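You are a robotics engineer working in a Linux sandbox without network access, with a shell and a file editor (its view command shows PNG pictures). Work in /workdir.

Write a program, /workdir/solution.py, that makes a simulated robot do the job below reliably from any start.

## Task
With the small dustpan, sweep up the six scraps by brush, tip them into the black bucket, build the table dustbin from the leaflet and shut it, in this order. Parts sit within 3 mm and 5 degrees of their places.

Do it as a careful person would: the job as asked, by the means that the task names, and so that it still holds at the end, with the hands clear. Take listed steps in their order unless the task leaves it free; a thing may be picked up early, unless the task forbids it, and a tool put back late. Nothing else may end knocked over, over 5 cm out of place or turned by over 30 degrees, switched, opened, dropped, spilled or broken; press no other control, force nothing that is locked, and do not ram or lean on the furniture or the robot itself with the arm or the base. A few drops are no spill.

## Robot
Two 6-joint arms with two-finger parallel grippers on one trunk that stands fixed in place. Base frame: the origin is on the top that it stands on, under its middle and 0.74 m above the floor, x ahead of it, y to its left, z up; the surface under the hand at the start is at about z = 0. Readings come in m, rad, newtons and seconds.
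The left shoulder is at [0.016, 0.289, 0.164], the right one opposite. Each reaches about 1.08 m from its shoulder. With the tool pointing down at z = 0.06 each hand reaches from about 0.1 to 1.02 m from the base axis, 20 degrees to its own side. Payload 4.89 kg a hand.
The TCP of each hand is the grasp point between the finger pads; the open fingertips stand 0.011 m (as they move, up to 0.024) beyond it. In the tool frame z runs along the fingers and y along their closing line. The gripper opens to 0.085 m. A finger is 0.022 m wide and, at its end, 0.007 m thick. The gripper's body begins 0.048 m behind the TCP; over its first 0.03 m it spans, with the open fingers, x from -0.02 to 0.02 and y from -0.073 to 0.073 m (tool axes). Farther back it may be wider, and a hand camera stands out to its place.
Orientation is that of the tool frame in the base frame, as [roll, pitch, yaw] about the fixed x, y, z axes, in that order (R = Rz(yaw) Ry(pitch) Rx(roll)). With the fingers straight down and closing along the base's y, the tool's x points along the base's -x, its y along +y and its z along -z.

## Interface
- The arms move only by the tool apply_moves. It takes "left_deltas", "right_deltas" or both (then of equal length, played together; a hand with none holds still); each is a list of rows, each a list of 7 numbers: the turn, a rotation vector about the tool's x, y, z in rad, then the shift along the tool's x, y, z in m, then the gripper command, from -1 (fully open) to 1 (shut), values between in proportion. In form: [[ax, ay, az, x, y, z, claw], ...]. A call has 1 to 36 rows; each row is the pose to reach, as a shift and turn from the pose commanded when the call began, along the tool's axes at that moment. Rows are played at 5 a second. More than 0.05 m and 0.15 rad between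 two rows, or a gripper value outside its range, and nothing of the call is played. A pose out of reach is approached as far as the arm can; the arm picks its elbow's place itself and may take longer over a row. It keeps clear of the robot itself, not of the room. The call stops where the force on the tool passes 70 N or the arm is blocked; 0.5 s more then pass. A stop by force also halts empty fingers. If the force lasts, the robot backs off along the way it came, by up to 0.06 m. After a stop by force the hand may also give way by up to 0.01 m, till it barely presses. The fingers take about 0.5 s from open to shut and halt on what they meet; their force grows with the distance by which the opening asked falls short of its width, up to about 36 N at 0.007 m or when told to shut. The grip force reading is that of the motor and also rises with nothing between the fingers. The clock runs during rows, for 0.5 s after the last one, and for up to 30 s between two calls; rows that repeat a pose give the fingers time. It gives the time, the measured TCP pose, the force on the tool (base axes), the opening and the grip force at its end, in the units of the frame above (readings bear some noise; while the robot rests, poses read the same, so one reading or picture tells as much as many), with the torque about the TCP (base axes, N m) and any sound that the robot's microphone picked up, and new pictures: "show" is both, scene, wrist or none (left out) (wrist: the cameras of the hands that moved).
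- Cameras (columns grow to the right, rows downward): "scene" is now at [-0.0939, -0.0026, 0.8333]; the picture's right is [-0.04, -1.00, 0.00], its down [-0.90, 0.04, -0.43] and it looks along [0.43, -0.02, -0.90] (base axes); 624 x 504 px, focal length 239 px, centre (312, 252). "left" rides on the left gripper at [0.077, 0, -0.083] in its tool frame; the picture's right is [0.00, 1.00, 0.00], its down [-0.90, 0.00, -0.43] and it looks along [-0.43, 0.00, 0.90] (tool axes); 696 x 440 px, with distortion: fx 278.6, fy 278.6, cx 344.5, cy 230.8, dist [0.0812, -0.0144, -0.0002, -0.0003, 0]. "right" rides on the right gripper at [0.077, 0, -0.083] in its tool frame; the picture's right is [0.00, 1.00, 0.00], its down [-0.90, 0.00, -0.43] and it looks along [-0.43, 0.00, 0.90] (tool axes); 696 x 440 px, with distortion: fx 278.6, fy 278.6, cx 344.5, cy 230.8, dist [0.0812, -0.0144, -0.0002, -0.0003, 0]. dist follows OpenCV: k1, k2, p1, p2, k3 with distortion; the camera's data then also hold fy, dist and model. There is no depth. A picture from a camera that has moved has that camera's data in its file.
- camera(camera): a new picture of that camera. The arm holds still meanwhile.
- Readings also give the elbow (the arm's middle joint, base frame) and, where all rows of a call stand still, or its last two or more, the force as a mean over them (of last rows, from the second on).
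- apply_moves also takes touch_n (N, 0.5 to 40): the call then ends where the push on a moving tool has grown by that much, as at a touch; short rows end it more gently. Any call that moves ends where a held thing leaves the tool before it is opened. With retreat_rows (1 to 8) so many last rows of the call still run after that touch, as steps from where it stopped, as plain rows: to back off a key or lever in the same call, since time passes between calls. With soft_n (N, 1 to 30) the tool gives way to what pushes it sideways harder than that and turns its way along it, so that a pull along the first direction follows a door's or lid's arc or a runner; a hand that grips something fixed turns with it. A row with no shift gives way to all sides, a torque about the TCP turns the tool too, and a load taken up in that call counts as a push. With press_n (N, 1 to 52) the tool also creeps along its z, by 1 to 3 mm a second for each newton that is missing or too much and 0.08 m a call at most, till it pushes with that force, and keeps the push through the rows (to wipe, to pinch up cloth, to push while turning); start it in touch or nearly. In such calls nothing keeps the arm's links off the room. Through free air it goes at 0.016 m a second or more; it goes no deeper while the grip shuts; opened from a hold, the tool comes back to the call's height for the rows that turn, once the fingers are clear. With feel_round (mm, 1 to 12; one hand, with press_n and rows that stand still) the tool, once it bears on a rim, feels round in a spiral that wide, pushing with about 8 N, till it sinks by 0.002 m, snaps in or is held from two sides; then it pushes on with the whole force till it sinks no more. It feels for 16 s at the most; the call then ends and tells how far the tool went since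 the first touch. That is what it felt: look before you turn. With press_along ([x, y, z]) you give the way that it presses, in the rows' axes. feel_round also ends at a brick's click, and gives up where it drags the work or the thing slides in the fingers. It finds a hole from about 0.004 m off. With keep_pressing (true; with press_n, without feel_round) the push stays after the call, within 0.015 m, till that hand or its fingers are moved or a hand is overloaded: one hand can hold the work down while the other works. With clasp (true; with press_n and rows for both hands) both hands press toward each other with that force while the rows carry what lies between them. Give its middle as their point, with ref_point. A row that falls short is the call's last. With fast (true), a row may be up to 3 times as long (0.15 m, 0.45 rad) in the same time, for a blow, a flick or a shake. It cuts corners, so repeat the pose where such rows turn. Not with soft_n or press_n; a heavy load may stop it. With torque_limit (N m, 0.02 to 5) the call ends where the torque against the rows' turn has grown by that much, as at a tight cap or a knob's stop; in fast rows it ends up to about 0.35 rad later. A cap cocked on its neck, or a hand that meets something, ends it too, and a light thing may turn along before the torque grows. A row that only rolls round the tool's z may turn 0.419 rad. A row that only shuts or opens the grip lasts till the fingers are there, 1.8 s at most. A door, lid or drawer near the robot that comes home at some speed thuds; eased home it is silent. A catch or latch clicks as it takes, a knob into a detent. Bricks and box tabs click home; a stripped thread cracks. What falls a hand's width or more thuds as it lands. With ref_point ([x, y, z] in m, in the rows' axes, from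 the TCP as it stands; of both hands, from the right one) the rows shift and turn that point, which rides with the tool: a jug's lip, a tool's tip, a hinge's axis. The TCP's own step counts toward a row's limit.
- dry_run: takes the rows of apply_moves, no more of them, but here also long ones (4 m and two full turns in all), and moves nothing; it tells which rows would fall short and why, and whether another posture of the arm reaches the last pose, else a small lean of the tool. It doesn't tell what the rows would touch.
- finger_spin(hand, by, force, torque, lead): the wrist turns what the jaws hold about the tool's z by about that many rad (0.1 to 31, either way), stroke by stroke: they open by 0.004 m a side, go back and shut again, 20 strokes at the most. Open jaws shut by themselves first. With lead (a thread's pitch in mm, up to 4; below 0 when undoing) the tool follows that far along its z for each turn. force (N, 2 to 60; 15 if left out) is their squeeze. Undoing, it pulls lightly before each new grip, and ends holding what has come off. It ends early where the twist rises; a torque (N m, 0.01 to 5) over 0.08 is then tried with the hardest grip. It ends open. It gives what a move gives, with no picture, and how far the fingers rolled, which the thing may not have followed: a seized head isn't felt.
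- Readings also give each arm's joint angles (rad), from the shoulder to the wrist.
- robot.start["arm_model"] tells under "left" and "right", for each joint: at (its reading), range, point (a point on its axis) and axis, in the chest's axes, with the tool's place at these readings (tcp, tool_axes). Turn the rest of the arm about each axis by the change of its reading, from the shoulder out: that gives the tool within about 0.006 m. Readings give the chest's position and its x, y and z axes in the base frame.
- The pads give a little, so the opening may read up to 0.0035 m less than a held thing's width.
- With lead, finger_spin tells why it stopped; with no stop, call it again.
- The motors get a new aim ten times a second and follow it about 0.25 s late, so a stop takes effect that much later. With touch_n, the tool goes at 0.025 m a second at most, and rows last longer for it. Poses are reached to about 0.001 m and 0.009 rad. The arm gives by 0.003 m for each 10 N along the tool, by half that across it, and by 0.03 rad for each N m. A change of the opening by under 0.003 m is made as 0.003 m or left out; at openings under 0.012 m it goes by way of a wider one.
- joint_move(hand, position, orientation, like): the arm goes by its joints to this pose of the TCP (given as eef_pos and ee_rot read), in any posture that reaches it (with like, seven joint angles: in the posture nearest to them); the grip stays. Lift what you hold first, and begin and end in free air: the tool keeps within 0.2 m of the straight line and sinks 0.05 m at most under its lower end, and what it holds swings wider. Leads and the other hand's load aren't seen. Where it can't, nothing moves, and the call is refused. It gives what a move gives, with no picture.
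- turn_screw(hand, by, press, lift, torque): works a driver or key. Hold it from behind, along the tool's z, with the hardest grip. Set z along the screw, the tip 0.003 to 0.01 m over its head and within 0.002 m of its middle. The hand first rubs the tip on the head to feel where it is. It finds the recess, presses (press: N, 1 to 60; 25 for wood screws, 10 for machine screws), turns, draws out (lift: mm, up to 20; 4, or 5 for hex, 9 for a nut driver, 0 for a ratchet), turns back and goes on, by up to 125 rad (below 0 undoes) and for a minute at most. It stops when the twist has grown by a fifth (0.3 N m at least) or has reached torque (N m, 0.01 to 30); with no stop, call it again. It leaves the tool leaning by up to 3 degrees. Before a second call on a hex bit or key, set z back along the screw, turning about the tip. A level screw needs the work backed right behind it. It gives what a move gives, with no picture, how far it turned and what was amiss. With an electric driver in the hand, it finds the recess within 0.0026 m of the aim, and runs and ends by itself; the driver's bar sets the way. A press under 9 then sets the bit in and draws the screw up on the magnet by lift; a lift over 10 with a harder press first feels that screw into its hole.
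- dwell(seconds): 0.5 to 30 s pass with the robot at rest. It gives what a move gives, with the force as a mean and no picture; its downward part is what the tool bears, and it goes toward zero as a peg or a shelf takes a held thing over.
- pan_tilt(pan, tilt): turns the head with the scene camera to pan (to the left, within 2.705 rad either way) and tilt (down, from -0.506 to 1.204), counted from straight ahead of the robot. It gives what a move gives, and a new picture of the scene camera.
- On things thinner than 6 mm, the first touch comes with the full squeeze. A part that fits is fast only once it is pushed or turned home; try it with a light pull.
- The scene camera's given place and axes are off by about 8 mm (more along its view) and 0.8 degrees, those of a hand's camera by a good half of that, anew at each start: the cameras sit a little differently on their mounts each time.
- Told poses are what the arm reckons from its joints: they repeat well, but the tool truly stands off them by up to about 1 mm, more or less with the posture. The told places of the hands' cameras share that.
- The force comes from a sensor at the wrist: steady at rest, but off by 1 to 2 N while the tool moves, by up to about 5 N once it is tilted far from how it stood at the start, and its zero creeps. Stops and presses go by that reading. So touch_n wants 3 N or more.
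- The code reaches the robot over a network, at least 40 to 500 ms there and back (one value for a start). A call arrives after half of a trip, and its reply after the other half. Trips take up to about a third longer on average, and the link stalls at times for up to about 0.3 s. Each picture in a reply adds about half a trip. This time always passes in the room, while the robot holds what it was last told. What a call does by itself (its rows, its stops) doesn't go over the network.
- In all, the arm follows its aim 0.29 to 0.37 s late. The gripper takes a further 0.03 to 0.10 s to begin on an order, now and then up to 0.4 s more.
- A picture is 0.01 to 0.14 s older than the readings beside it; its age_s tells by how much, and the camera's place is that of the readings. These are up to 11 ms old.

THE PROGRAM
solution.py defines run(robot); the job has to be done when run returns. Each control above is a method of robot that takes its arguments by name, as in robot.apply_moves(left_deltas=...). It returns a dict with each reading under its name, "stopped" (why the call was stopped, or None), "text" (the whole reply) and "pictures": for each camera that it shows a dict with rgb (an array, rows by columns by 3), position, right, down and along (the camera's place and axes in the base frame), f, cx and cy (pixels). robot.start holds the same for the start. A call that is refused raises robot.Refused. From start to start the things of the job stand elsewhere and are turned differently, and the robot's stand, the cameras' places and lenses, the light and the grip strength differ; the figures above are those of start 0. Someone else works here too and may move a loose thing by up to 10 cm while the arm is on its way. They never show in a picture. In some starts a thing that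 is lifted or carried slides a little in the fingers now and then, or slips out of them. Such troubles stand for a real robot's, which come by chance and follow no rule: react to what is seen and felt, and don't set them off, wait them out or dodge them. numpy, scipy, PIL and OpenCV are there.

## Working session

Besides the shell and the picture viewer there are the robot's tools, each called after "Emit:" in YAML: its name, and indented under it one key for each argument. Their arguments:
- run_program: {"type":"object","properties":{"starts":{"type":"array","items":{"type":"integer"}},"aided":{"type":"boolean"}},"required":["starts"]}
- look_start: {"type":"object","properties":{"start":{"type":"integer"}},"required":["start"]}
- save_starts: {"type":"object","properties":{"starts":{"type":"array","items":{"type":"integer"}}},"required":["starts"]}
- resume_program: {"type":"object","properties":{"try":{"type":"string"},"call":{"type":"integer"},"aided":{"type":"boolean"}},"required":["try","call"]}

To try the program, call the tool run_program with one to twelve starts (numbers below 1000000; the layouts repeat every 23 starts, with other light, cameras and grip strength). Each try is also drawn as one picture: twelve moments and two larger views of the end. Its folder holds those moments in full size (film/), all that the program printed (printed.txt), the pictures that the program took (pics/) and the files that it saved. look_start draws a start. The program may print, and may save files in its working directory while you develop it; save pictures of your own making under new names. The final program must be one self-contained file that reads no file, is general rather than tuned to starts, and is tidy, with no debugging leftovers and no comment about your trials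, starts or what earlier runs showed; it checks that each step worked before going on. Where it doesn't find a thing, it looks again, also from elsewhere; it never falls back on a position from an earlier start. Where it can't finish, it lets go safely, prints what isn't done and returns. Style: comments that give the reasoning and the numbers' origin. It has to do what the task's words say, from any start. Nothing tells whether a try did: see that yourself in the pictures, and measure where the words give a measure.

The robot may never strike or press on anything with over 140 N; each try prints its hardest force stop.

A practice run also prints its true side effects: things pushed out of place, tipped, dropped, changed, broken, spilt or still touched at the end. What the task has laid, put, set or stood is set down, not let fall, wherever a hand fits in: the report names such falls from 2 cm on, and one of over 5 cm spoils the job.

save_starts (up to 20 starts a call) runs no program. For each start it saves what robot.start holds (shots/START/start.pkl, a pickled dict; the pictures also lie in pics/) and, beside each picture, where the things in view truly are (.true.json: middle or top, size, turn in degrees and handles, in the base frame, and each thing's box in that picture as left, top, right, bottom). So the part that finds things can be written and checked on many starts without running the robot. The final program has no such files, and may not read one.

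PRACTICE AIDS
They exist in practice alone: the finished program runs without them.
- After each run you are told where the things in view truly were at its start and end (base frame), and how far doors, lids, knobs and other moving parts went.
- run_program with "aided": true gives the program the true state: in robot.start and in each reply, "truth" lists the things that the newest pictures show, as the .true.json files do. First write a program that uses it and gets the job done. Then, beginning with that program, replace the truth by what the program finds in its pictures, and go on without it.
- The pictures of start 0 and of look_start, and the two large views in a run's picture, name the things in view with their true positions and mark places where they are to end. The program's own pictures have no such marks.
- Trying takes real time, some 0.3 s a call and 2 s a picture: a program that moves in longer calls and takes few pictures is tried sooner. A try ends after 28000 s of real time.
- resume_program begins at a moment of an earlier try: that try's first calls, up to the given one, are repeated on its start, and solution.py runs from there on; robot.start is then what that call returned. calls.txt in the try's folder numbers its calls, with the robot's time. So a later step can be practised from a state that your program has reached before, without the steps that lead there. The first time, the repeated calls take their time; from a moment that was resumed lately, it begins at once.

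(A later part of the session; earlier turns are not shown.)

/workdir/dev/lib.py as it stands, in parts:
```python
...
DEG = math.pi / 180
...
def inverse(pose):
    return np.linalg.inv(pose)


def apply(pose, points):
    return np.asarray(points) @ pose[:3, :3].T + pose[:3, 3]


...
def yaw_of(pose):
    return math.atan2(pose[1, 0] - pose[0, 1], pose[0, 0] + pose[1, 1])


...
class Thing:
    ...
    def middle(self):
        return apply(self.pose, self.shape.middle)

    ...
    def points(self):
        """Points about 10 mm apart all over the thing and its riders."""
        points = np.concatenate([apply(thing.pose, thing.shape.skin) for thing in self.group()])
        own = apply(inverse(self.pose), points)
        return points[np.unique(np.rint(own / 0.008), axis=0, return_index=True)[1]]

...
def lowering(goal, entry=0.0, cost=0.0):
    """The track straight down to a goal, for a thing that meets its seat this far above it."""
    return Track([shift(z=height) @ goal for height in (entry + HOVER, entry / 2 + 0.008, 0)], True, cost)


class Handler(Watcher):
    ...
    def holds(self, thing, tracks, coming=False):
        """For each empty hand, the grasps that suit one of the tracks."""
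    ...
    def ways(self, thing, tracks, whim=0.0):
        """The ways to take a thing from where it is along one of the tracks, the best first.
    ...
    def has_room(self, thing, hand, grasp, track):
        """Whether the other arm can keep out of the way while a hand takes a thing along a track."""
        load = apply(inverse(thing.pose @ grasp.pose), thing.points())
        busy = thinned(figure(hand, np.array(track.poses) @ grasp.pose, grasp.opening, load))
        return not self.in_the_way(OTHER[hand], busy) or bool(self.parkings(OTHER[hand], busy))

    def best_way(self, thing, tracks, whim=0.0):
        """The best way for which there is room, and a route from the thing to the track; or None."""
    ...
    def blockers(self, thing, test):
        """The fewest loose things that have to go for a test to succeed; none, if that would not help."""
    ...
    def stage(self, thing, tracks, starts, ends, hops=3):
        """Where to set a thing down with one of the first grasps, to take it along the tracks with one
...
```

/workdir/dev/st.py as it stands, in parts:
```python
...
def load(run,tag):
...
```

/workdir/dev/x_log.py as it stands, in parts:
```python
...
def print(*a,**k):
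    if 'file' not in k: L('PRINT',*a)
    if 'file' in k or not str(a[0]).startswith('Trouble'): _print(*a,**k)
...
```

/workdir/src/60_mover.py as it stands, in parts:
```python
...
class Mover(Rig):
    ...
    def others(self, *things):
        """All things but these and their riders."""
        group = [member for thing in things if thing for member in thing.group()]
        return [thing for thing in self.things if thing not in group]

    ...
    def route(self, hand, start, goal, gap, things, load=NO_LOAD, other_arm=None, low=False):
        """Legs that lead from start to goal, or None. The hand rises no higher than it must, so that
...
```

```bash
cd /workdir && cat src/70_sweep.py src/90_run.py; cat dev/st.py dev/why.py dev/r.sh
```

```text
# ---------------------------------------------------------------------------------------
# Sweeping. The pan stands on the table before the scraps. Strokes are given in the pan's
# frame, as rows of x, y and heading of the brush; heading 0 leads straight into the pan.
# ---------------------------------------------------------------------------------------

SCRAPS, SCRAP_RADIUS = 6, 0.009
BRISTLES = np.array([0.0385, 0.014])      # half their width and depth
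MOUTH, DEEPEST = -0.045, 0.042            # where the brush runs straight from, and where it stops


def strokes_from(starts, headings):
    """Strokes that curve from these starts to the pan's mouth and then run straight in."""
    mouth, t = np.array([0, MOUTH]), np.linspace(0, 1, 40)[:, None, None]
    starts = np.minimum(starts, (np.inf, MOUTH - 0.015))
    handle = 0.4 * norm(mouth - starts)[:, None]
    second, third = starts + handle * np.column_stack([-np.sin(headings), np.cos(headings)]), mouth - handle * (0, 1)
    curve = (1 - t) ** 3 * starts + 3 * t * (1 - t) ** 2 * second + 3 * t * t * (1 - t) * third + t ** 3 * mouth
    places = np.concatenate([curve, np.linspace(mouth, (0, DEEPEST), 19)[1:, None] + 0 * starts])
    way = np.gradient(places, axis=0)
    return np.dstack([places, np.arctan2(-way[..., 0], way[..., 1])]).transpose(1, 0, 2)


def bearing_of(scraps):
    """The heading that pushes scraps toward the pan's mouth."""
    return np.arctan2(scraps[:, 0], np.maximum(-scraps[:, 1], 0.02))


def strokes_for(scraps, turned=1.0, back=0.04, aside=0.0):
    """A stroke for each scrap, which begins so far behind it."""
    headings = bearing_of(scraps) * turned
    sine, cosine = np.sin(headings), np.cos(headings)
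    return strokes_from(scraps + np.column_stack([back * sine + aside * cosine, aside * sine - back * cosine]), headings)


def brush_poses(pan, stroke):
    """The bristles skim the table, and rise with the 3 mm of the pan's ramp."""
    return np.array([pan @ flat(x, y, heading, np.interp(y, (-0.017, 0.005), (0.0005, 0.004))) for x, y, heading in stroke])


def beside_brush(spots, rows):
    """Where spots (stroke, spot, xy) lie across and along the brush, and those two directions."""
    side = np.column_stack([np.cos(rows[:, 2]), np.sin(rows[:, 2])])[:, None]
    ahead = side[..., ::-1] * (-1, 1)
    return dot(spots - rows[:, None, :2], side), dot(spots - rows[:, None, :2], ahead), side, ahead


def brushed(spots, strokes):
    """Where scraps (stroke, scrap, xy) end up, if they are discs that the brush and each other push."""
    for rows in strokes.transpose(1, 0, 2):
        across, along, side, ahead = beside_brush(spots, rows)
        forward, sideways = BRISTLES[1] + SCRAP_RADIUS - along, BRISTLES[0] + SCRAP_RADIUS - np.abs(across)
        met = (forward > 0) & (along > -BRISTLES[1]) & (sideways > 0)
        glancing = sideways < 0.8 * SCRAP_RADIUS
        spots = spots + (met * ~glancing * forward)[..., None] * ahead + (met * glancing * sideways * np.sign(across))[..., None] * side
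        between = spots[:, :, None] - spots[:, None]
        spots = spots + (between * (np.maximum(2 * SCRAP_RADIUS / (norm(between) + 1e-6) - 1, 0) / 2)[..., None]).sum(2)
    return spots


def work_left(spots):
    """About how many more strokes' worth each scrap is. One that is wider of the middle than
    0.046 m at the lip fouls the pan's wall, and one beside the pan is lost for this round."""
    x, y = np.abs(spots[..., 0]), spots[..., 1]
    wide = np.maximum(x - 0.025 - 0.6 * np.maximum(-0.03 - y, 0), 0)
    return np.where((y > 0.03) & (x < 0.046), 0, 1 + 30 * np.minimum(wide, 0.05) + 2 * ((y > -0.012) & (x > 0.046)))


class Sweeper(Handler):
    """Sweeps the scraps into the pan and tips them into the bucket."""

    def __init__(self, robot):
        super().__init__(robot)
        self.tips_due = 0      # how often the pan is still to be tipped, unless it is seen to be empty

    def scraps(self):
        return [thing for thing in self.things if thing.name == "scrap"]

    def litter(self, views, middle, size, least):
        return Chart(views, middle, size, 0.002).litter(self.table, self.in_sight(*self.scraps()), least)

    def look_for_scraps(self, spot, count, pan=None):
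        """Looks closely at the table round a spot, and notes the scraps that lie there now, and
        where the pan stands, which a stroke may have shoved."""
        views = self.look_at(spot, 0.27, count, (15, 30, 45))
        if not views:
            return
        if pan and not self.follow_up(pan, views, ON_TABLE, least=FOUND):
            self.lose(pan)
        self.catch_up()      # or a thing that has been moved would pass for scraps
        found = [place for place in self.litter(views, spot[:2], 0.4, 0.6) if norm(place - spot) < 0.17]
        self.things = self.others(*[scrap for scrap in self.scraps() if norm(scrap.pose[:3, 3] - spot) < 0.17])
        self.things += [Thing("scrap", SCRAP, shift(*place)) for place in found]

    def find_scraps(self, views):
        """Whatever looks like a scrap in pictures of the whole table gets a closer look."""
        self.things = self.others(*self.scraps())
        self.catch_up()
        suspects = np.array(self.litter(views, self.table.pose[:2, 3], (0.78, 1.28), 0.55)).reshape(-1, 3)
        for _ in range(6):
            if len(suspects) and len(self.scraps()) < SCRAPS:
                spot = suspects[norm(suspects - suspects[0]) < 0.14].mean(0)
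                self.look_for_scraps(spot, 3)
                suspects = suspects[norm(suspects - spot) > 0.14]

    def pan_places(self, heap):
        """Where the pan could stand for a heap of scraps: a cost, its pose, poses that the brush
        would pass through and the loose things that are in the way of either."""
        pan, brush = self.named("pan"), self.named("brush")
        things = self.others(pan, brush, *self.scraps())
        for heading, gap, aside in itertools.product(np.arange(0, 360, 15) * DEG, (0.05, 0.07), (0, -0.02, 0.02)):
            spots = apply(turn(z=-heading), heap)
            pose = turn(z=heading) @ shift((spots[:, 0].min() + spots[:, 0].max()) / 2 + aside, spots[:, 1].max() + gap)
            spots, under = apply(inverse(pose), heap)[:, :2], apply(pose, PAN.skin)
            on_table = (np.abs(apply(inverse(self.table.pose), under)[:, :2]) < (0.39, 0.64)).all()
            if not on_table or distance_to([brush] + self.scraps(), under, 0.02).min() < 0.008 or from_feet(under).min() < 0.015:
                continue
            # Beside the robot's feet a scrap has to be taken with the end of the brush.
            keys = []
            for spot in spots:
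                options = [brush_poses(pose, strokes_for(spot[None], aside=off)[0, :40:13]) for off in (0, -0.022, 0.022)]
                keys += [poses for poses in options if from_feet(carried(poses, BRUSH.skin[::3])).min() > 0.008][:1]
            if keys:
                cost = 0.5 * work_left(spots).sum() + np.abs(bearing_of(spots)).max() + 3 * (len(spots) - len(keys))
                # A stroke may shove the pan by 0.07 m, and should not take it toward the robot then.
                cost += 8 * max(0.12 - apply(pose, (0, 0.07, 0))[0], 0)
                cost += 0.5 * (self.tips_due and abs(wrap(heading - yaw_of(pan.pose))) < 0.5)
                keys = np.concatenate(keys + [brush_poses(pose, [(0, DEEPEST, 0)])])
                swept = np.concatenate([under, carried(keys, BRUSH.skin[::3]).reshape(-1, 3)])
                met = [thing for thing in things if distance_to([thing], swept, 0.02).min() < 0.008]
                if all(thing.loose for thing in met):
                    yield cost + sum(0.4 + 8 * thing.shape.radius for thing in met), pose, keys, met

    def plan_sweep(self, heap):
        """The best of the pan's places at which the hands can work: its pose, the brush's tracks
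        and the things to be cleared away. None, if there is none."""
        pan, brush = self.named("pan"), self.named("brush")
        least, best = np.inf, None
        for cost, pose, keys, met in sorted(self.pan_places(heap), key=lambda place: place[0]):
            tracks = [Track(np.array([shift(z=0.04) @ keys[0], *keys]) @ turn(z=flip), False, 0) for flip in FLIPS]
            for thing, use, moved in ((pan, [lowering(pose)], []), (brush, tracks, [(pan, pose)])):
                with self.supposing(moved, met + self.scraps()):
                    cost += self.effort(thing, use) if cost < least else 0
            if cost < least:
                least, best = cost, (pose, tracks, met)
        return best

    def tipping(self, bucket):
        """The tracks that tip the pan over a long wall of a bucket at this pose. The lip, 110 mm
        wide, stays 7 mm over the mouth of 112 by 92 mm, and a little short of its middle."""
        return [Track([bucket @ flat(0, 0, flip, 0.121 + height) @ shift(y=0.01) @ turn(x=angle * DEG) for angle, height in
                       ((-8, 0.035), (0, 0.004), (15, 0), (30, 0), (45, 0), (60, 0), (72, 0))], False, 0) for flip in FLIPS]

    def ready_bucket(self):
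        """Moves the bucket if the pan cannot be tipped into it where it stands."""
        pan, bucket = self.named("pan"), self.named("bucket")

        def effort(pose):
            with self.supposing([(bucket, pose)], self.scraps()):
                tracks = [track for track in self.tipping(pose)
                          if distance_to(self.others(pan, bucket), carried(np.array(track.poses), PAN.skin), 0.03).min() > 0.01]
                return self.effort(pan, tracks) if tracks else np.inf

        if effort(bucket.pose) > DETOUR + 1:
            places = sorted(((effort(pose), pose) for pose in self.free_places(bucket, near=np.array([0.35, 0.1, 0]), count=6)),
                            key=lambda place: place[0])
            if np.isinf(places[0][0]):
                raise NoWay("there is no place for the bucket at which the pan could be tipped")
            self.bring(bucket, [lowering(pose, cost=cost) for cost, pose in places[:8] if np.isfinite(cost)])

    def stroke(self, hand, flip):
        """Makes the stroke that promises to leave the least work. Returns whether there was one."""
        pan, brush = self.named("pan"), self.load[hand]
        spots = apply(inverse(pan.pose), [scrap.pose[:3, 3] for scrap in self.scraps()])[:, :2]
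        near = spots[(norm(spots) < 0.3) & (spots[:, 1] < 0.01)]
        if not len(near):
            return False
        count = 500
        strokes = strokes_for(near[RANDOM.integers(len(near), size=count)], *RANDOM.uniform((0, 0.032, -0.028), (1.8, 0.06, 0.028), (count, 3)).T)
        # The brush must come down beside the scraps, for it flicks away one that it lands on.
        across, along = beside_brush(spots[None], strokes[:, 0])[:2]
        strokes = strokes[outside(np.abs(across) - BRISTLES[0], np.abs(along) - BRISTLES[1]).min(1) > SCRAP_RADIUS + 0.007]
        # The scraps' places are known to some 3 mm, so each stroke is tried on several guesses.
        left = np.mean([work_left(brushed(spots + RANDOM.normal(0, 0.003, spots.shape) + 0 * strokes[:, :1, :2], strokes)).sum(1)
                        for _ in range(4)], 0)
        cost = left + 0.25 * np.abs(np.diff(strokes[..., 2])).sum(1)
        things, load = self.others(brush, *self.scraps()), self.load_points(hand)
        for i in [i for i in np.argsort(cost) if left[i] < work_left(spots).sum() - 0.3][:80]:
            tools = brush_poses(pan.pose, strokes[i]) @ turn(z=flip) @ inverse(self.hold[hand])
            before = np.concatenate([[shift(z=0.035) @ tools[0]], tools[:40:3]])
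            if (self.slack(hand, tools[::3], self.gap(hand), things, WORK).min() > 0
                    and distance_to(things, carried(before, load), 0.02).min() > 0.005 and from_feet(carried(before, load)).min() > 0.005):
                try:
                    self.travel(hand, before[0], then=tools[::8])
                except NoWay:
                    continue
                self.check_load(hand, self.look(hand))
                tools = brush_poses(pan.pose, strokes[i]) @ turn(z=flip) @ inverse(self.hold[hand])
                # Bristles that are a few mm too high wedge a scrap against the lip, so the table is felt for.
                self.glide(hand, shift(z=0.006) @ tools[0], 0.2)
                if self.feel(hand, shift(z=-0.005) @ tools[0], MM, 3):
                    tools = shift(z=self.pose(hand)[2, 3] + 0.0005 - tools[0][2, 3]) @ tools
                self.glide(hand, tools[0], 0.2)
                self.follow(hand, tools[1:40], 0.2)
                # A slow push jams scraps against the lip; a brisk one, at 30 mm a row, takes them over it.
                self.tips_due = 2
                self.play(hand, [*tools[45::6], tools[-1]])
                # Backing off first frees the bristles, so that they lift no scrap.
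                self.glide(hand, pan.pose @ shift(0, -0.012, 0.002) @ inverse(pan.pose) @ tools[-1], 0.15)
                self.glide(hand, shift(z=0.06) @ self.pose(hand), 0.3)
                return True
        return False

    def brush_in(self, tracks, whim):
        """Strokes and looks in turn, for as long as that gets scraps into the pan."""
        pan, brush = self.named("pan"), self.named("brush")
        way = self.take(brush, tracks, whim)
        flip = math.pi * (way.track is tracks[1])
        for _ in range(10):
            before = pan.pose.copy()
            self.look_for_scraps(apply(pan.pose, (0, -0.08, 0)), 3, pan)
            # A scrap that has jammed against the lip, and shoved the pan, would do so again from the same side.
            if not self.scraps() or apart(before, pan.pose)[0] > 0.025 or not self.stroke(way.hand, flip):
                break
        self.stow(brush)

    def tip(self, whim):
        pan, bucket = self.named("pan"), self.named("bucket")
        self.stand_up(bucket)
        self.ready_bucket()
        way = self.take(pan, self.tipping(bucket.pose), whim)
        hand, poses = way.hand, np.array(way.track.poses)
        self.travel(hand, poses[0] @ inverse(self.hold[hand]), then=poses @ inverse(self.hold[hand]))
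        view, before = self.look(hand), bucket.pose.copy()
        self.check_load(hand, view)
        if not self.follow_up(bucket, [view], ON_TABLE):
            self.lose(bucket)
            raise Trouble("the bucket is not where it was")
        tools = bucket.pose @ inverse(before) @ poses @ inverse(self.hold[hand])
        # A shake along the pan's floor loosens what still clings.
        shake = shift(*0.008 * poses[-1][:3, 1]) @ tools[-1]
        self.follow(hand, lines(tools), 0.35)
        self.play(hand, [shake, tools[-1]] * 3 + [tools[-1]] * 2)
        self.follow(hand, lines(tools[::-1]), 0.7)
        self.tips_due -= 1
        self.stow(pan)
        if self.pan_is_empty():
            self.tips_due = 0
        else:
            print("Something seems to have stayed in the pan.")

    def pan_is_empty(self):
        """Scraps show as fine detail on the pan's floor, where glare and shade are smooth: 0.05 to 0.1
        in every picture, against 0.03 at most. The print on the floor is left out."""
        self.catch_up()
        pan, (x, y), details = self.named("pan"), np.mgrid[-46:47, 25:94], []
        views = self.look_at(apply(pan.pose, (0, 0.06, 0)), 0.24, 3, (10, 25))
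        self.follow_up(pan, views, ON_TABLE)
        floor = apply(pan.pose, np.dstack([x, y, np.full_like(x, 4)]) * MM)
        for view in views:
            shown = ~hidden(floor.reshape(-1, 3), view.camera[:3, 3], [pan] + view.fingers).reshape(x.shape)
            shown = ndimage.binary_erosion(shown, iterations=3, border_value=1) & ((np.abs(x) > 25) | (np.abs(y - 72) > 9))
            brightness = sample(view.tones, view.pixels(floor))[..., 0]
            details.append(ndimage.gaussian_filter(np.abs(brightness - ndimage.gaussian_filter(brightness, 1.5)) * shown, 4).max())
        return min(details, default=0) < 0.04

    def set_up(self, _):
        """Clears the way to a heap of scraps and sets the pan before it. Returns the brush's tracks."""
        pan, brush = self.named("pan"), self.named("brush")
        self.catch_up()
        spots = np.array([scrap.pose[:3, 3] for scrap in self.scraps()])
        together = norm(spots[:, None] - spots) < 0.16
        plan = next(filter(None, map(self.plan_sweep, [spots[together[together.sum(1).argmax()]], *spots[:, None]])), None)
        if not plan:
            raise NoWay("there is no place from which to sweep the scraps up")
        pose, tracks, blockers = plan
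        self.reserved["sweeping"] = [pan.twin(pose)] + [brush.twin(key) for key in tracks[0].poses]
        for thing in blockers:
            self.put_aside(thing)
        self.bring(pan, [lowering(pose)])
        return tracks

    def survey(self):
        self.find_scraps(super().survey())

    def sweep(self):
        """The pan goes from heap to heap, and is tipped only when the whole table is seen to be clean."""
        self.toppled.clear()
        if not self.scraps():
            self.find_scraps(self.scan())
        if not self.scraps() and not self.homes:
            raise Stuck("no scraps are to be seen")
        for _ in range(10):
            if self.scraps():
                self.persist(functools.partial(self.brush_in, self.persist(self.set_up)))
                del self.reserved["sweeping"]
            elif self.tips_due:
                self.persist(self.tip)
            else:
                return
            if not self.scraps():
                self.find_scraps(self.scan())
        raise Stuck(f"{len(self.scraps())} scraps are still on the table")


def steps_of(job):
    return {"find the things": job.survey,
            "sweep the scraps into the bucket": job.sweep,
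            "lay the plinth": lambda: job.persist(lambda _: job.lay_plinth()),
            "lay the rolls in": job.lay_rolls,
            "lay the pod in": job.lay_pod,
            "click the shell on": job.fit_shell,
            "hang the bucket in": job.hang_bucket,
            "lay the hoop on": job.lay_hoop,
            "click the collar on": job.fit_collar,
            **{f"click the {name} on": functools.partial(job.fit_clip, name) for name in TENONS},
            "shut the lid": lambda: job.persist(job.shut_lid, 3),
            "put the tools back": job.tidy_up}


def run(robot):
    job = Builder(robot)
    steps = steps_of(job)
    try:
        for what, step in list(steps.items()):
            job.persist(lambda _: step(), 2)
            del steps[what]
    except Exception as trouble:      # whatever it was, the hands have to let go safely
        print(f"Stopped: {trouble}. Not done: {'; '.join(steps)}.")
    job.stand_clear()
# a Builder in the state of a recorded look
from lk import *
import fake
def state(run,pic,snap=None):
    LK=looks(run); d=LK[pic]; v,T=view_of(d); r=fake.Robot(0); j=Builder(r); j.things=T; j.table=j.named('table')
    for t in j.named('plinth').group()*bool(j.named('plinth').riders): t.loose=False
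    for h in HANDS:
        p=next((LK[k]['fingers'] for k in sorted(LK,reverse=True) if k<=pic and LK[k]['hand']==h and k==pic),WAITING[h])
        r.r[h+'_eef_pos']=p[:3,3]; r.r[h+'_ee_rot']=Rotation.from_matrix(p[:3,:3]).as_euler('xyz')
    j.reading=r.r; return j,v,d

def load(run,tag):
    import lib
    f=glob.glob(f'/workdir/runs/{run}/at{tag}*.pkl')[0]; d=pickle.load(open(f,'rb'))
    T=[Thing(n,getattr(lib,s) if s else Shape([Prism(200,180,0,150)]),p) for n,s,p,_,_ in d['T']]
    def dec(x):
        if not isinstance(x,tuple): return x
        if x[0]=='@T': return T[x[1]]
        if x[0]=='@N': return getattr(lib,x[1])(*map(dec,x[2]))
        if x[0]=='@L': return (list if x[1]=='list' else tuple)(map(dec,x[2]))
        return {dec(a):dec(b) for a,b in x[1]}
    for t,(_,_,_,loose,r) in zip(T,d['T']): t.loose=loose; t.riders=dec(r)
    r=fake.Robot(0); j=fake.Job(r,0); vars(j).update(dec(d['job'])); r.r=j.reading; j.true=np.array([t.pose[:3,3] for t in j.scraps()]).reshape(-1,3)
    for h in HANDS: r.width[h]=j.gap(h) if j.load[h] else 0
    return j,d['name'],dec(d['a']),dec(d['k'])
from lib import *
def why(job,hand,poses,gap=None,things=None,spare=TRANSIT,load=NO_LOAD,other=None):
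    things=job.others(job.load[hand]) if things is None else things; gap=job.gap(hand) if gap is None else gap
    S=job.slack(hand,poses,gap,things,spare,load,other); nh=len(HAND)
    names=[f'arm{i+4}' for i in range(43)]+[f'hand{i}' for i in range(nh)]+['load']*len(load)+['joints','own','forearm','wrist','loadarm','mast','trunk','barred','other']
    B=figure(hand,poses,gap,load)[:,4:]; out=[]
    for i,r in enumerate(S):
        if r.min()<0:
            c=r.argmin(); t=''
            if c<B.shape[1]: t=min(things,key=lambda t:t.distance(B[i,c:c+1,:3])[0]).name if things else ''
            if names[c]=='joints': q=joints(hand,poses[i:i+1])[0][0]; t=str(int(np.minimum(q-JOINT_LOW,JOINT_HIGH-q).argmin())+1)
            out.append(f'{i}:{names[c]}/{t}{r.min()*1000:.0f}')
    return f'n={len(poses)} '+' '.join(out[::1+len(out)//6])
r () { W=${4:-150} ./lg ${RUN:-$(ls runs | tail -1 | cut -c1-3)}_start$1 | awk -F'[][ ]+' -v a=$2 -v b=$3 '$2>=a && $2<=b' | grep -v "RAISE\|\] lose\|\] find" | sed 's/^\[ *\([0-9]*\) *[0-9]*\]/\1/' | uniq; echo; }
```

```bash
cd /workdir && . dev/r.sh; RUN=057 r 15 300 380 170; ls runs/057_start15/*.pkl | head -30
```

```text
313 fu pan pic56 0.53/880 d[ 0.2 -0.1 0. ] 0.2deg (279.7 -256.8 0.0 y-150 t0.0) | T [ 1. -0. 0.] y-150.0 t0
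313 scraps pic 56 []
313 put_back brush
313 put right to(434.8 -242.8 -0.0 y-10 t0.0)
320 hold brush pic57 0.82/70 0.83/70 d[-0. -0.1 -0.1] r[-0.2 -0.2 -0.2] (435.0 -242.8 25.3 y-10 t0.3) | T [-0. -0. 17.] y-9.0 t0
322 feel right True left [-0.2 -0.1 -4.2] F [-1. -1. 0.]
326 fu brush pic58 0.83/74 d[-1.4 0.7 0. ] 1.6deg (433.4 -242.1 -0.0 y-8 t0.0) | T [-0. 1. 16.] y-8.0 t0
326 scan
361 tip 0.0
361 bring bucket
361 PRINT Trouble: no hand can take the bucket as it is needed.
361 bring bucket
361 PRINT Trouble: no hand can take the bucket as it is needed.
361 bring bucket
361 PRINT Trouble: no hand can take the bucket as it is needed.
361 tip 0.25
361 bring bucket
361 PRINT Trouble: no hand can take the bucket as it is needed.
361 bring bucket
361 PRINT Trouble: no hand can take the bucket as it is needed.
361 bring bucket
361 PRINT Trouble: no hand can take the bucket as it is needed.
361 tip 0.5
361 bring bucket
361 PRINT Trouble: no hand can take the bucket as it is needed.
361 bring bucket
361 PRINT Trouble: no hand can take the bucket as it is needed.
361 bring bucket
361 PRINT Trouble: no hand can take the bucket as it is needed.
361 scan

runs/057_start15/at353_travel.pkl
runs/057_start15/at357_travel.pkl
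runs/057_start15/at361_take.pkl
runs/057_start15/at386_travel.pkl
runs/057_start15/at394_travel.pkl
runs/057_start15/at406_take.pkl
runs/057_start15/at406_travel.pkl
runs/057_start15/looks.pkl
runs/057_start15/snap1.pkl
```

```bash
cd /workdir/dev && export OMP_NUM_THREADS=1 && cat > q1.py <<'E'
from st import *
from why import *
import time
j,name,a,k=load('057_start15','361_take')
for t in j.things: print(t.name, t.middle().round(3), round(yaw_of(t.pose)/DEG), t.loose)
thing,tracks=a[0],a[1]
print(len(tracks),[ (t.poses[-1][:2,3].round(2).tolist(),round(t.cost,2)) for t in tracks])
st=j.holds(thing,[lowering(thing.pose)],True); en=j.holds(thing,tracks)
print({h:len(v) for h,v in st.items()},{h:len(v) for h,v in en.items()})
W=j.ways(thing,tracks); print(len(W))
for w in W[:8]:
    _,hand,grasp,track=w; here=lowering(thing.pose)
    print(hand,round(w.cost,2),j.has_room(thing,hand,grasp,track),j.has_room(thing,hand,grasp,here), bool(j.route(hand, here.poses[0] @ grasp.pose, track.poses[0] @ grasp.pose, grasp.width, j.others(thing),apply(inverse(thing.pose @ grasp.pose), thing.points()))))
t=time.time(); print(len(j.stage(thing,tracks,st,en) or []),time.time()-t)
print([b.name for b in j.blockers(thing, lambda: j.best_way(thing, tracks))])
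E
python3 q1.py; cat ../src/60_mover.py
```

```text
table [0.321 0.103 0.5  ] 0 False
leaflet [0.624 0.081 0.13 ] -2 False
shell [0.173 0.193 0.069] 16 True
bucket [0.312 0.522 0.057] 47 True
hoop [0.369 0.233 0.006] -5 True
plinth [ 0.57  -0.34   0.011] -134 True
collar [0.553 0.448 0.018] -103 True
lid [0.623 0.431 0.093] -103 False
pan [ 0.322 -0.33   0.02 ] -150 True
brush [ 0.433 -0.242  0.026] -8 True
roll [ 0.412 -0.088  0.013] -64 True
roll [0.396 0.019 0.013] -56 True
pod [0.122 0.052 0.012] -1 True
comb [ 0.455 -0.151  0.011] -68 True
hook [ 0.352 -0.2    0.012] -42 True
label [ 0.103 -0.051  0.008] -132 True
4 [([0.25, 0.01], np.float64(0.85)), ([0.26, 0.0], np.float64(0.9)), ([0.25, -0.04], np.float64(0.91)), ([0.25, -0.02], np.float64(0.92))]
{'left': 42, 'right': 48} {'left': 336, 'right': 336}
24
left 1.09 True True False
left 1.09 True True False
left 1.17 True True False
left 1.17 True True False
left 1.19 True True False
left 1.19 True True False
left 1.2 True True False
left 1.21 True True False
4 18.963874578475952
['shell']
# ---------------------------------------------------------------------------------------
# Finding the way.
# ---------------------------------------------------------------------------------------

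# Room that is kept free. A hand at work moves slowly and has just looked; under way it lags
# and cuts corners. The robot itself refuses to bring a hand within 35 mm of its own links.
WORK, TRANSIT, OWN_ROOM, ARMS_APART = 0.0012, 0.012, 0.038, 0.035
# The arm's balls are rough and need more; least so the last six, which lie on the tool's axis.
ARM_ROOM = np.repeat([0.011, 0.006], [ARM_BALLS.stop - ARM_BALLS.start - 6, 6])
WAITING = {"right": shift(0.42, -0.40, 0.38) @ DOWN, "left": shift(0.45, 0.27, 0.38) @ DOWN}
MARKS = np.array([(0, 0, 0), (0.077, 0, -0.083), (0, 0, -HAND_LENGTH)])      # the TCP, the camera and the wrist


def lean_of(poses):
    """How far a tool leans from straight down."""
    return np.arccos(np.clip(-poses[..., 2, 2], -1, 1))


class Mover(Rig):
    """Moves the arms clear of the things, of the robot and of each other."""

    def __init__(self, robot):
        super().__init__(robot)
        self.things = []
        self.barred = {hand: np.zeros((0, *MARKS.shape)) for hand in HANDS}      # the marks of poses that the robot refused
        self.trail = collections.deque(maxlen=6)      # the last paths, each with the hand that went along it

    def others(self, *things):
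        """All things but these and their riders."""
        group = [member for thing in things if thing for member in thing.group()]
        return [thing for thing in self.things if thing not in group]

    def load_points(self, hand):
        return apply(inverse(self.pose(hand)), self.load[hand].points()) if self.load[hand] else NO_LOAD

    def balls(self, hand, poses=None):
        """The figure of an arm with its present opening and load; by default, as it stands."""
        return figure(hand, self.pose(hand)[None] if poses is None else poses, self.gap(hand), self.load_points(hand))

    def slack(self, hand, poses, gaps, things, spare, load=NO_LOAD, other_arm=None):
        """By how much each tool pose (rows) keeps more than the room due, for each ball of the
        robot and each other limit (columns). The other arm counts by the balls given, or else
        by its fixed column."""
        balls = figure(hand, poses, gaps, load)
        arm, hands, loads = balls[:, ARM_BALLS], balls[:, HAND_BALLS], balls[:, LOAD_BALLS]
        if other_arm is None:
            other_arm = self.balls(OTHER[hand])[0, COLUMN]

        def room(some, within):
            return np.minimum(distance_to(things, some[..., :3], within), some[..., 2]) - some[..., 3]

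        # A small load is not carried over a deep thing, from which it could not be got out again.
        small = len(load) and norm(np.ptp(load, axis=0)) < 0.125
        mouths = [thing.room(loads[..., :3]).min(1) - spare / 2 for thing in things if small and thing.name in ("bucket", "shell")]
        # The balls round the gripper's body and links are rougher than those of the pads, and a load may sag.
        rough = np.minimum(HAND[:, 5] - HAND[:, 5].min(), 0.003)
        return np.column_stack([
            room(arm, 0.095) - ARM_ROOM - spare, room(hands, 0.06) - spare - rough, room(loads, 0.03) - 1.7 * spare,
            0.1 * joints(hand, poses)[1], *mouths,
            ball_gaps(hands, balls[:, LOWER_ARM]) - OWN_ROOM, ball_gaps(hands, balls[:, FOREARM_BALLS]) - 0.015,
            ball_gaps(balls[:, WRIST_BALLS], balls[:, LOWER_ARM]) - 0.02, ball_gaps(loads, balls[:, :WRIST_BALLS.start]) - 0.015,
            ball_gaps(balls[:, ARM_BALLS.start:], MAST) - 0.018, ball_gaps(balls[:, FOREARM_BALLS.stop:LOAD_BALLS.start], TRUNK),
            self.off_barred(hand, poses), ball_gaps(balls[:, ARM_BALLS.start:], other_arm) - ARMS_APART])

    def off_barred(self, hand, poses):
        return norm(carried(poses, MARKS)[:, None] - self.barred[hand]).max(2).min(1, initial=1.0) - 0.05

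    def route(self, hand, start, goal, gap, things, load=NO_LOAD, other_arm=None, low=False):
        """Legs that lead from start to goal, or None. The hand rises no higher than it must, so that
        a thing which slips out does not fall far; to stay low it may also go round what is tall."""
        def check(poses):
            return self.slack(hand, poses, gap, things, TRANSIT, load, other_arm)

        ends = np.stack([start, goal])
        tight = check(ends)
        if self.slack(hand, ends[1:], gap, things, 0, load, other_arm).min() < -0.002:
            return None

        def free(poses):
            # Where an end is in a tight spot, the room is won back as the hand gets away from it.
            away = [0.1 * norm(poses[:, :2, 3] - end[:2, 3]) + 0.01 * norm(rotvec(inverse(end) @ poses)) for end in ends]
            due = np.minimum(np.minimum(tight[0] + away[0][:, None], tight[1] + away[1][:, None]), 0) - 0.0007
            return (check(poses) >= due).all()

        def swung(a, b):
            for winding in (0, 1, -1):
                poses = swing(hand, a, b, winding)
                if joints(hand, poses)[1].min() > min(joints(hand, ends)[1].min(), 0) - 0.02 and free(poses[::4]) and free(poses):
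                    return poses
            return None

        if apart(start, goal)[0] < 0.05 and apart(start, goal)[1] < 0.3 and free(line(start, goal, 0.008)):
            return [line(start, goal)]
        tops = [[start], [goal]]
        for height in np.arange(min(start[2, 3], goal[2, 3]), 0.48, 0.03):
            for top in tops:
                if top[-1][2, 3] < height < top[-1][2, 3] + 0.031 and free(line(top[-1], raised(top[-1], height), 0.01)):
                    top.append(raised(top[-1], height))
            a, b = tops[0][-1], tops[1][-1]
            if height < max(a[2, 3], b[2, 3]) + 1e-6 and (across := swung(a, b)) is not None:
                return [line(start, a), across, line(b, goal)]
            if low and 0.045 < height - ends[:, 2, 3].max() < 0.075 and (legs := self.detour(hand, tops, check, swung, (height - 0.03, height))):
                return legs
        return self.detour(hand, tops, check, swung, (0.2, 0.5))

    def detour(self, hand, tops, check, swung, heights):
        """Legs by way of a third pose, drawn at random between two heights; tops are the poses above
        the start and the goal that can be reached straight up."""
        start, goal = tops[0][0], tops[1][0]
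        vias = np.array([shift(*RANDOM.uniform((0.1, -0.65, heights[0]), (0.65, 0.65, heights[1])) - end[:3, 3]) @ end for end in (start, goal) * 150])
        vias[:, :3, :3] = Rotation.from_rotvec(RANDOM.uniform(-2, 2, (len(vias), 1)) * UP).as_matrix() @ vias[:, :3, :3]
        vias = vias[joints(hand, vias)[1] > 0.1]
        vias = vias[check(vias).min(1) > 0]
        vias = vias[np.argsort(norm(vias[:, :3, 3] - start[:3, 3]) + norm(vias[:, :3, 3] - goal[:3, 3]))]
        # The shortest ways are much alike, so ever fewer are tried as they get longer.
        for via in vias[np.unique((np.linspace(0, 1, 40, endpoint=False) ** 2 * len(vias)).astype(int))] if len(vias) else ():
            a, b = ([pose for pose in top if pose[2, 3] <= via[2, 3] or pose is top[0]][-1] for top in tops)
            if (there := swung(a, via)) is not None and (back := swung(via, b)) is not None:
                return [line(start, a), there, back, line(b, goal)]
        return None

    def parkings(self, hand, busy):
        """Poses, the nearest first, in which this arm is clear of the things and of these balls."""
        here, side = self.pose(hand), MIRROR[hand]
        poses = [raised(here, height) for height in (0.25, 0.35)]
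        for bearing, reach, height in itertools.product(np.arange(-140, 70, 20) * DEG, (0.3, 0.42, 0.55), (0.25, 0.38, 0.5)):
            place = (SHOULDER * (1, 1, 0) + (reach * math.cos(bearing), reach * math.sin(bearing), height)) * side
            if self.load[hand]:
                poses += [shift(*place) @ turn(z=yaw) @ shift(*-here[:3, 3]) @ here for yaw in (-1, 0, 1)]
            else:
                poses.append(shift(*place) @ turn(z=bearing * side[1]) @ DOWN)
        poses = np.array(poses)
        poses = poses[joints(hand, poses)[1] > 0]
        poses = poses[self.slack(hand, poses, self.gap(hand), self.others(self.load[hand]), TRANSIT, self.load_points(hand),
                                 self.balls(OTHER[hand])[0]).min(1) > 0]
        gaps = np.array([ball_gaps(balls, busy) for balls in self.balls(hand, poses)[:, ARM_BALLS.start:]])
        # An arm that waits on its own side is least likely to be in the way again.
        cost = 0.5 * norm(poses[:, :3, 3] - here[:3, 3]) + norm(poses[:, :3, 3] - WAITING[hand][:3, 3]) - 3 * np.minimum(gaps, 0.15)
        return [poses[i] for i in np.argsort(cost) if gaps[i] > ARMS_APART]

    def in_the_way(self, hand, busy):
        return ball_gaps(self.balls(hand)[0, ARM_BALLS.start:], busy) < ARMS_APART

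    def my_route(self, hand, goal, other_arm=None):
        load = self.load[hand]
        return self.route(hand, self.pose(hand), goal, self.gap(hand), self.others(load), self.load_points(hand), other_arm, bool(load))

    def run_legs(self, hand, legs, then=()):
        """Runs the legs and returns True, unless the robot would refuse one of their poses or of
        those that come then. Such a pose is barred from later plans."""
        if sum(map(len, [*legs, then])) > 1 and (pose := self.refused(hand, np.array([*np.concatenate(legs), *then]))) is not None:
            self.barred[hand] = np.concatenate([self.barred[hand], carried(pose[None], MARKS)])
            return False
        if sum(map(len, legs)) > 1:
            self.trail.append((hand, np.concatenate([self.pose(hand)[None], *legs])))
        for leg in legs:
            if max(apart(self.pose(hand), leg[-1])) > 0.002 or len(leg) > 1:
                self.follow(hand, leg, 0.6 if self.load[hand] else 1.0)
        return True

    def make_way(self, hand, busy):
        """Legs that take this arm out of the space of these balls: each way that there is."""
        if not self.in_the_way(hand, busy):
            yield [self.pose(hand)[None]]
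        for pose in self.parkings(hand, busy)[:5]:
            if legs := self.my_route(hand, pose, self.balls(OTHER[hand])[0]):
                yield legs

    def withdraw(self, hand):
        """Takes an arm to its own side. Where the arms hem each other in, they first go back the ways they came."""
        middle = np.array([(x, 0.1 * MIRROR[hand][1], z, 0.2) for x in (0.1, 0.3, 0.5) for z in (0, 0.25, 0.5)], "f4")
        while not (legs := next(self.make_way(hand, middle), [])) and self.trail:
            last, path = self.trail.pop()
            path = np.concatenate([line(self.pose(last), path[-1]), path[::-1]])
            if all(self.slack(last, poses, self.gap(last), self.others(self.load[last]), spare, self.load_points(last),
                              self.balls(OTHER[last])[0]).min() > -0.003 for poses, spare in ((path, 0), (path[-1:], TRANSIT))):
                self.follow(last, path, 0.6)
        self.run_legs(hand, legs)

    def plan(self, hand, goal, work, later):
        """Legs on which the other arm makes way, and legs for this hand to its goal; or None. Best is if the
        other arm is clear of the shortest route and of this hand's later poses, and not only of the work."""
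        other = OTHER[hand]
        if legs := self.my_route(hand, goal):
            for path in [[*legs, later]] * bool(len(later)) + [legs]:
                for aside in self.make_way(other, np.concatenate([work, thinned(self.balls(hand, np.concatenate(path)))])):
                    return aside, legs
            for aside in itertools.islice(self.make_way(other, work), 3):
                if legs := self.my_route(hand, goal, self.balls(other, aside[-1][-1:])[0]):
                    return aside, legs
        return None

    def travel(self, hand, goal, then=(), later=(), sight=np.zeros((0, 4), "f4"), other_stays=False):
        """Takes a hand to a pose. The other arm first makes way, also for the poses that this
        hand takes then and for the balls round a line of sight, unless it is to stay."""
        ahead = np.array([goal, *then])
        for attempt in range(4):
            if self.off_barred(hand, ahead).min() < 0:
                break
            if other_stays:
                plan = [], self.my_route(hand, goal, self.balls(OTHER[hand])[0])
            else:
                work = np.concatenate([thinned(self.balls(hand, ahead)), sight])
                plan = self.plan(hand, goal, work, later)
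                if not plan and self.my_route(hand, goal):
                    self.withdraw(hand)
                    plan = self.plan(hand, goal, work, later)
            if not plan or not plan[1]:
                if not self.load[hand] or attempt >= 2:      # detours are drawn at random, and worth more tries with a load
                    break
            elif self.run_legs(OTHER[hand], plan[0]) and self.run_legs(hand, plan[1], then):
                return
        raise NoWay(f"the {hand} hand finds no way to {goal[:3, 3].round(2)}")


def thinned(balls):
    """One list of the balls of several figures, with one ball left of all that nearly coincide."""
    balls = balls[:, ARM_BALLS.start:].reshape(-1, 4)
    balls = balls[np.argsort(-balls[:, 3], kind="stable")]
    return balls[np.unique(np.rint(balls[:, :3] / 0.02), axis=0, return_index=True)[1]] + np.float32((0, 0, 0, 0.008))
```

```bash
cd /workdir && cat src/20_body.py | sed -n 1,153p
```

```text
# ---------------------------------------------------------------------------------------
# The robot's body. The link lengths are those of robot.start["arm_model"]; the left arm is
# the mirror image of the right one. The robot keeps clear only of itself, so the arms are
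# modelled as chains of balls to keep them off the room and the things.
# ---------------------------------------------------------------------------------------

MIRROR = {"left": np.array([1.0, -1.0, 1.0]), "right": np.ones(3)}
SHOULDER = np.array([0.06, -0.42, 0.1638])
UPPER_ARM, FOREARM, SIDE_STEP, WRIST_LINK, HAND_LENGTH = 0.425, 0.392, 0.134, 0.1, 0.242
# Joint ranges less a reserve. The elbow is stopped by the upper arm at 2.78 rad, and both it
# and the fifth joint are kept off their stretched positions, where the arm is hard to steer.
JOINT_LOW = np.array([-2.9, -1.55, 0.45, -1.05, 0.35, -2.98])
JOINT_HIGH = np.array([2.9, 1.85, 2.75, 4.65, 2.79, 2.98])
FULL_GAP = 0.085
UP = np.array([0.0, 0.0, 1.0])


def tip_reach(gap):
    """How far the fingertips stand beyond the TCP. The fingers swing on 57 mm links, from
    11 mm when open to 24 mm when shut."""
    return np.sqrt(0.0571 ** 2 - (gap / 2 - 0.0049) ** 2) - 0.0325


def joints(hand, poses):
    """Joint angles for tool poses (elbow up), and how far each lies inside the ranges."""
    x, z = poses[:, :3, 0] * MIRROR[hand], poses[:, :3, 2] * MIRROR[hand]
    wrist = poses[:, :3, 3] * MIRROR[hand] - HAND_LENGTH * z - SHOULDER
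    radius = np.maximum(np.hypot(wrist[:, 0], wrist[:, 1]), SIDE_STEP)
    q1 = np.arctan2(wrist[:, 1], wrist[:, 0]) - np.arcsin(SIDE_STEP / radius)
    ahead = np.stack([np.cos(q1), np.sin(q1), 0 * q1], 1)
    inward = np.cross(UP, ahead)
    link = np.cross(z, inward)
    q5 = np.arctan2(norm(link), dot(z, inward))
    link /= norm(link)[:, None] + 1e-12
    out, high = dot(wrist - WRIST_LINK * link, ahead), (wrist - WRIST_LINK * link)[:, 2]
    cosine = (out ** 2 + high ** 2 - UPPER_ARM ** 2 - FOREARM ** 2) / (2 * UPPER_ARM * FOREARM)
    q3 = np.arccos(np.clip(cosine, -1, 1))
    q2 = np.arctan2(out, high) - np.arctan2(FOREARM * np.sin(q3), UPPER_ARM + FOREARM * np.cos(q3))
    q4 = q2 + q3 + np.arctan2(link[:, 2], dot(link, ahead))
    q6 = np.arctan2(-dot(x, np.cross(z, link)), -dot(x, link))
    angles = np.stack([q1, q2, q3, q4, q5, q6], 1)
    reserve = np.minimum(angles - JOINT_LOW, JOINT_HIGH - angles).min(1)
    return angles, np.minimum(reserve, 10 * (radius - SIDE_STEP - 0.015))


def arm_balls(hand, poses, angles):
    """Centres (pose, ball, xyz) and radii of the balls round the arm's links, base first."""
    q1, q2, q3 = angles[:, :1], angles[:, 1:2], angles[:, 2:3]
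    ahead = np.concatenate([np.cos(q1), np.sin(q1), 0 * q1], 1)
    inward = np.cross(UP, ahead)
    shoulder = SHOULDER + 0 * ahead
    elbow = shoulder + UPPER_ARM * (np.sin(q2) * ahead + np.cos(q2) * UP)
    joint4 = elbow + FOREARM * (np.sin(q2 + q3) * ahead + np.cos(q2 + q3) * UP)
    z = poses[:, :3, 2] * MIRROR[hand]
    wrist = poses[:, :3, 3] * MIRROR[hand] - HAND_LENGTH * z
    links = ((shoulder - 0.15 * UP, shoulder + 0.02 * UP, 0.064, 4),
             (shoulder + 0.05 * inward, shoulder + 0.158 * inward, 0.06, 5),
             (shoulder + 0.138 * inward, elbow + 0.138 * inward, 0.053, 11),
             (elbow + 0.02 * inward, elbow + 0.147 * inward, 0.058, 4),
             (elbow + 0.007 * inward, joint4 + 0.007 * inward, 0.042, 10),
             (joint4 - 0.013 * inward, joint4 + 0.127 * inward, 0.043, 4),
             (joint4 + SIDE_STEP * inward, wrist, 0.043, 3),
             (wrist - 0.02 * z, wrist + 0.13 * z, 0.043, 6))
    centres = [a[:, None] + (b - a)[:, None] * np.linspace(0, 1, n)[:, None] for a, b, _, n in links]
    radii = np.concatenate([np.full(n, radius) for _, _, radius, n in links])
    return np.concatenate(centres, 1) * MIRROR[hand], radii


def finger_balls(side):
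    """Rows as in HAND for one finger: its pad, 22 mm wide and 7 mm thick, and the links behind
    the pad, which bulge outward."""
    pad = [(x, 0.0035, 1, -back, 1, 0.0038) for back in (0.0035, 0.009, 0.015) for x in (-0.008, -0.003, 0.003, 0.008)]
    links = [(0.0055, 0.006, 1, -0.024, 1, 0.006), (0.0055, 0.007, 1, -0.034, 1, 0.007), (0.010, 0.009, 1, -0.046, 1, 0.009),
             (0.007, 0.023, 1, -0.052, 1, 0.009), (0.007, 0.043, 0.4, -0.062, 0.5, 0.012), (0.007, 0.054, 0, -0.102, 1.5, 0.014)]
    return np.concatenate([pad, links, np.array(links) * (-1, 1, 1, 1, 1, 1)]) * (1, side, side, 1, 1, 1)


# Balls round the gripper's body, its camera and its fingers, in the tool frame. A row holds x,
# y and its growth with half the gap, z and its growth with the fingertips' reach, and the radius.
# The camera sits on a collar of 53.5 mm radius, which begins 83 mm behind the TCP.
HAND = np.concatenate([[(0, 0, 0, -0.098, 0, 0.036), (0, 0.026, 0, -0.088, 0, 0.024), (0, -0.026, 0, -0.088, 0, 0.024),
                        (0.077, 0, 0, -0.095, 0, 0.026), (0.05, 0, 0, -0.112, 0, 0.022)],
                       [(0.043 * math.cos(angle), side * 0.043 * math.sin(angle), 0, -0.093, 0, 0.012)
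                        for angle in np.array([35, 60, 120, 145, 168]) * DEG for side in (-1, 1)],
                       finger_balls(-1), finger_balls(1)])
NO_LOAD = np.zeros((0, 3))


def hand_balls(gaps):
    """The centres (gap, ball, xyz) of the hand's balls in the tool frame."""
    gaps = np.reshape(gaps, (-1, 1))
    return np.stack([HAND[:, 0] + 0 * gaps, HAND[:, 1] + HAND[:, 2] * gaps / 2, HAND[:, 3] + HAND[:, 4] * tip_reach(gaps)], -1)


def carried(poses, points):
    """Where points of the tool frame are (pose, point, xyz) at these poses."""
    return points @ poses[:, :3, :3].transpose(0, 2, 1) + poses[:, None, :3, 3]


def figure(hand, poses, gaps, load=NO_LOAD):
    """An arm with its hand and the points of its load, as balls (pose, ball, x y z radius)."""
    arm, radii = arm_balls(hand, poses, joints(hand, poses)[0])
    centres = np.concatenate([arm, carried(poses, hand_balls(gaps)), carried(poses, load)], 1)
    radii = np.concatenate([radii, HAND[:, 5], np.zeros(len(load))])
    return np.dstack([centres, np.broadcast_to(radii, centres.shape[:2])]).astype("f4")


# The parts of a figure.
COLUMN, LOWER_ARM, FOREARM_BALLS, WRIST_BALLS = slice(0, 4), slice(0, 20), slice(24, 31), slice(38, 47)
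ARM_BALLS, HAND_BALLS, LOAD_BALLS = slice(4, 47), slice(47, 47 + len(HAND)), slice(47 + len(HAND), None)
# The camera mast: its foot at the origin, and the pole 0.1 m behind that.
MAST = np.array([(0, 0, 0.01, 0.052), (0, 0, 0.05, 0.05), (-0.05, 0, 0.07, 0.035)]
                + [(-0.1, 0, z, 0.028) for z in np.arange(0.08, 0.85, 0.04)], "f4")
# The space round the mast, up to the chest and along the pole, from which the robot keeps its hands.
TRUNK = np.concatenate([[(-0.03, 0, z, 0.05) for z in (0.07, 0.115, 0.16)], MAST[3:] + (0, 0, 0, 0.047)]).astype("f4")


def from_feet(points):
    """How far points lie, seen from above, from the feet of the arms and of the mast."""
    feet = ((0.06, 0.42, 0.076), (0.06, -0.42, 0.076), (0, 0, 0.052))
    return np.min([norm(points[..., :2] - (x, y)) - radius for x, y, radius in feet], 0)


def ball_gaps(a, b):
    """For each pose the least gap between two sets of balls; either may be the same for all poses."""
    p, q = a[..., :3], b[..., :3]
    square = dot(p, p)[..., :, None] + dot(q, q)[..., None, :] - 2 * p @ np.swapaxes(q, -1, -2)
    return (np.sqrt(np.maximum(square, 0)) - a[..., :, None, 3] - b[..., None, :, 3]).min((-1, -2), initial=1.0)


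def swing(hand, a, b, winding=0):
    """Poses from a (left out) to b, along which the base joint turns one way only, so that
    the low shoulder sweeps no farther than it does at the ends. The tool turns about the
    vertical (winding adds full turns to that), which keeps a level load level."""
    ends = np.stack([a, b])
    q1 = joints(hand, ends)[0][:, 0]
    wrist = (ends[:, :3, 3] - HAND_LENGTH * ends[:, :3, 2]) * MIRROR[hand] - SHOULDER
    out = np.sqrt(np.maximum(dot(wrist[:, :2], wrist[:, :2]) - SIDE_STEP ** 2, 0))
    yaw = yaw_of(b @ inverse(a)) + 2 * math.pi * winding
    lean = rotvec(inverse(a) @ turn(z=-yaw) @ b)
    way = math.hypot(np.ptp(q1) * (out.max() + 0.1), norm(wrist[1] - wrist[0])) + HAND_LENGTH * norm(lean)
    count = max(2, math.ceil(max(way / 0.02, math.hypot(yaw, norm(lean)) / 0.05)))
    part = np.arange(1, count + 1) / count
    q, r, high = (v[0] + part * (v[1] - v[0]) for v in (q1, out, wrist[:, 2]))
    centre = np.stack([r * np.cos(q) - SIDE_STEP * np.sin(q), r * np.sin(q) + SIDE_STEP * np.cos(q), high], 1)
    poses = np.tile(np.eye(4), (count, 1, 1))
    poses[:, :3, :3] = (Rotation.from_rotvec(part[:, None] * yaw * UP).as_matrix() @ a[:3, :3]
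                        @ Rotation.from_rotvec(part[:, None] * lean).as_matrix())
    poses[:, :3, 3] = (centre + SHOULDER) * MIRROR[hand] + HAND_LENGTH * poses[:, :3, 2]
    poses[-1] = b
    return poses
```

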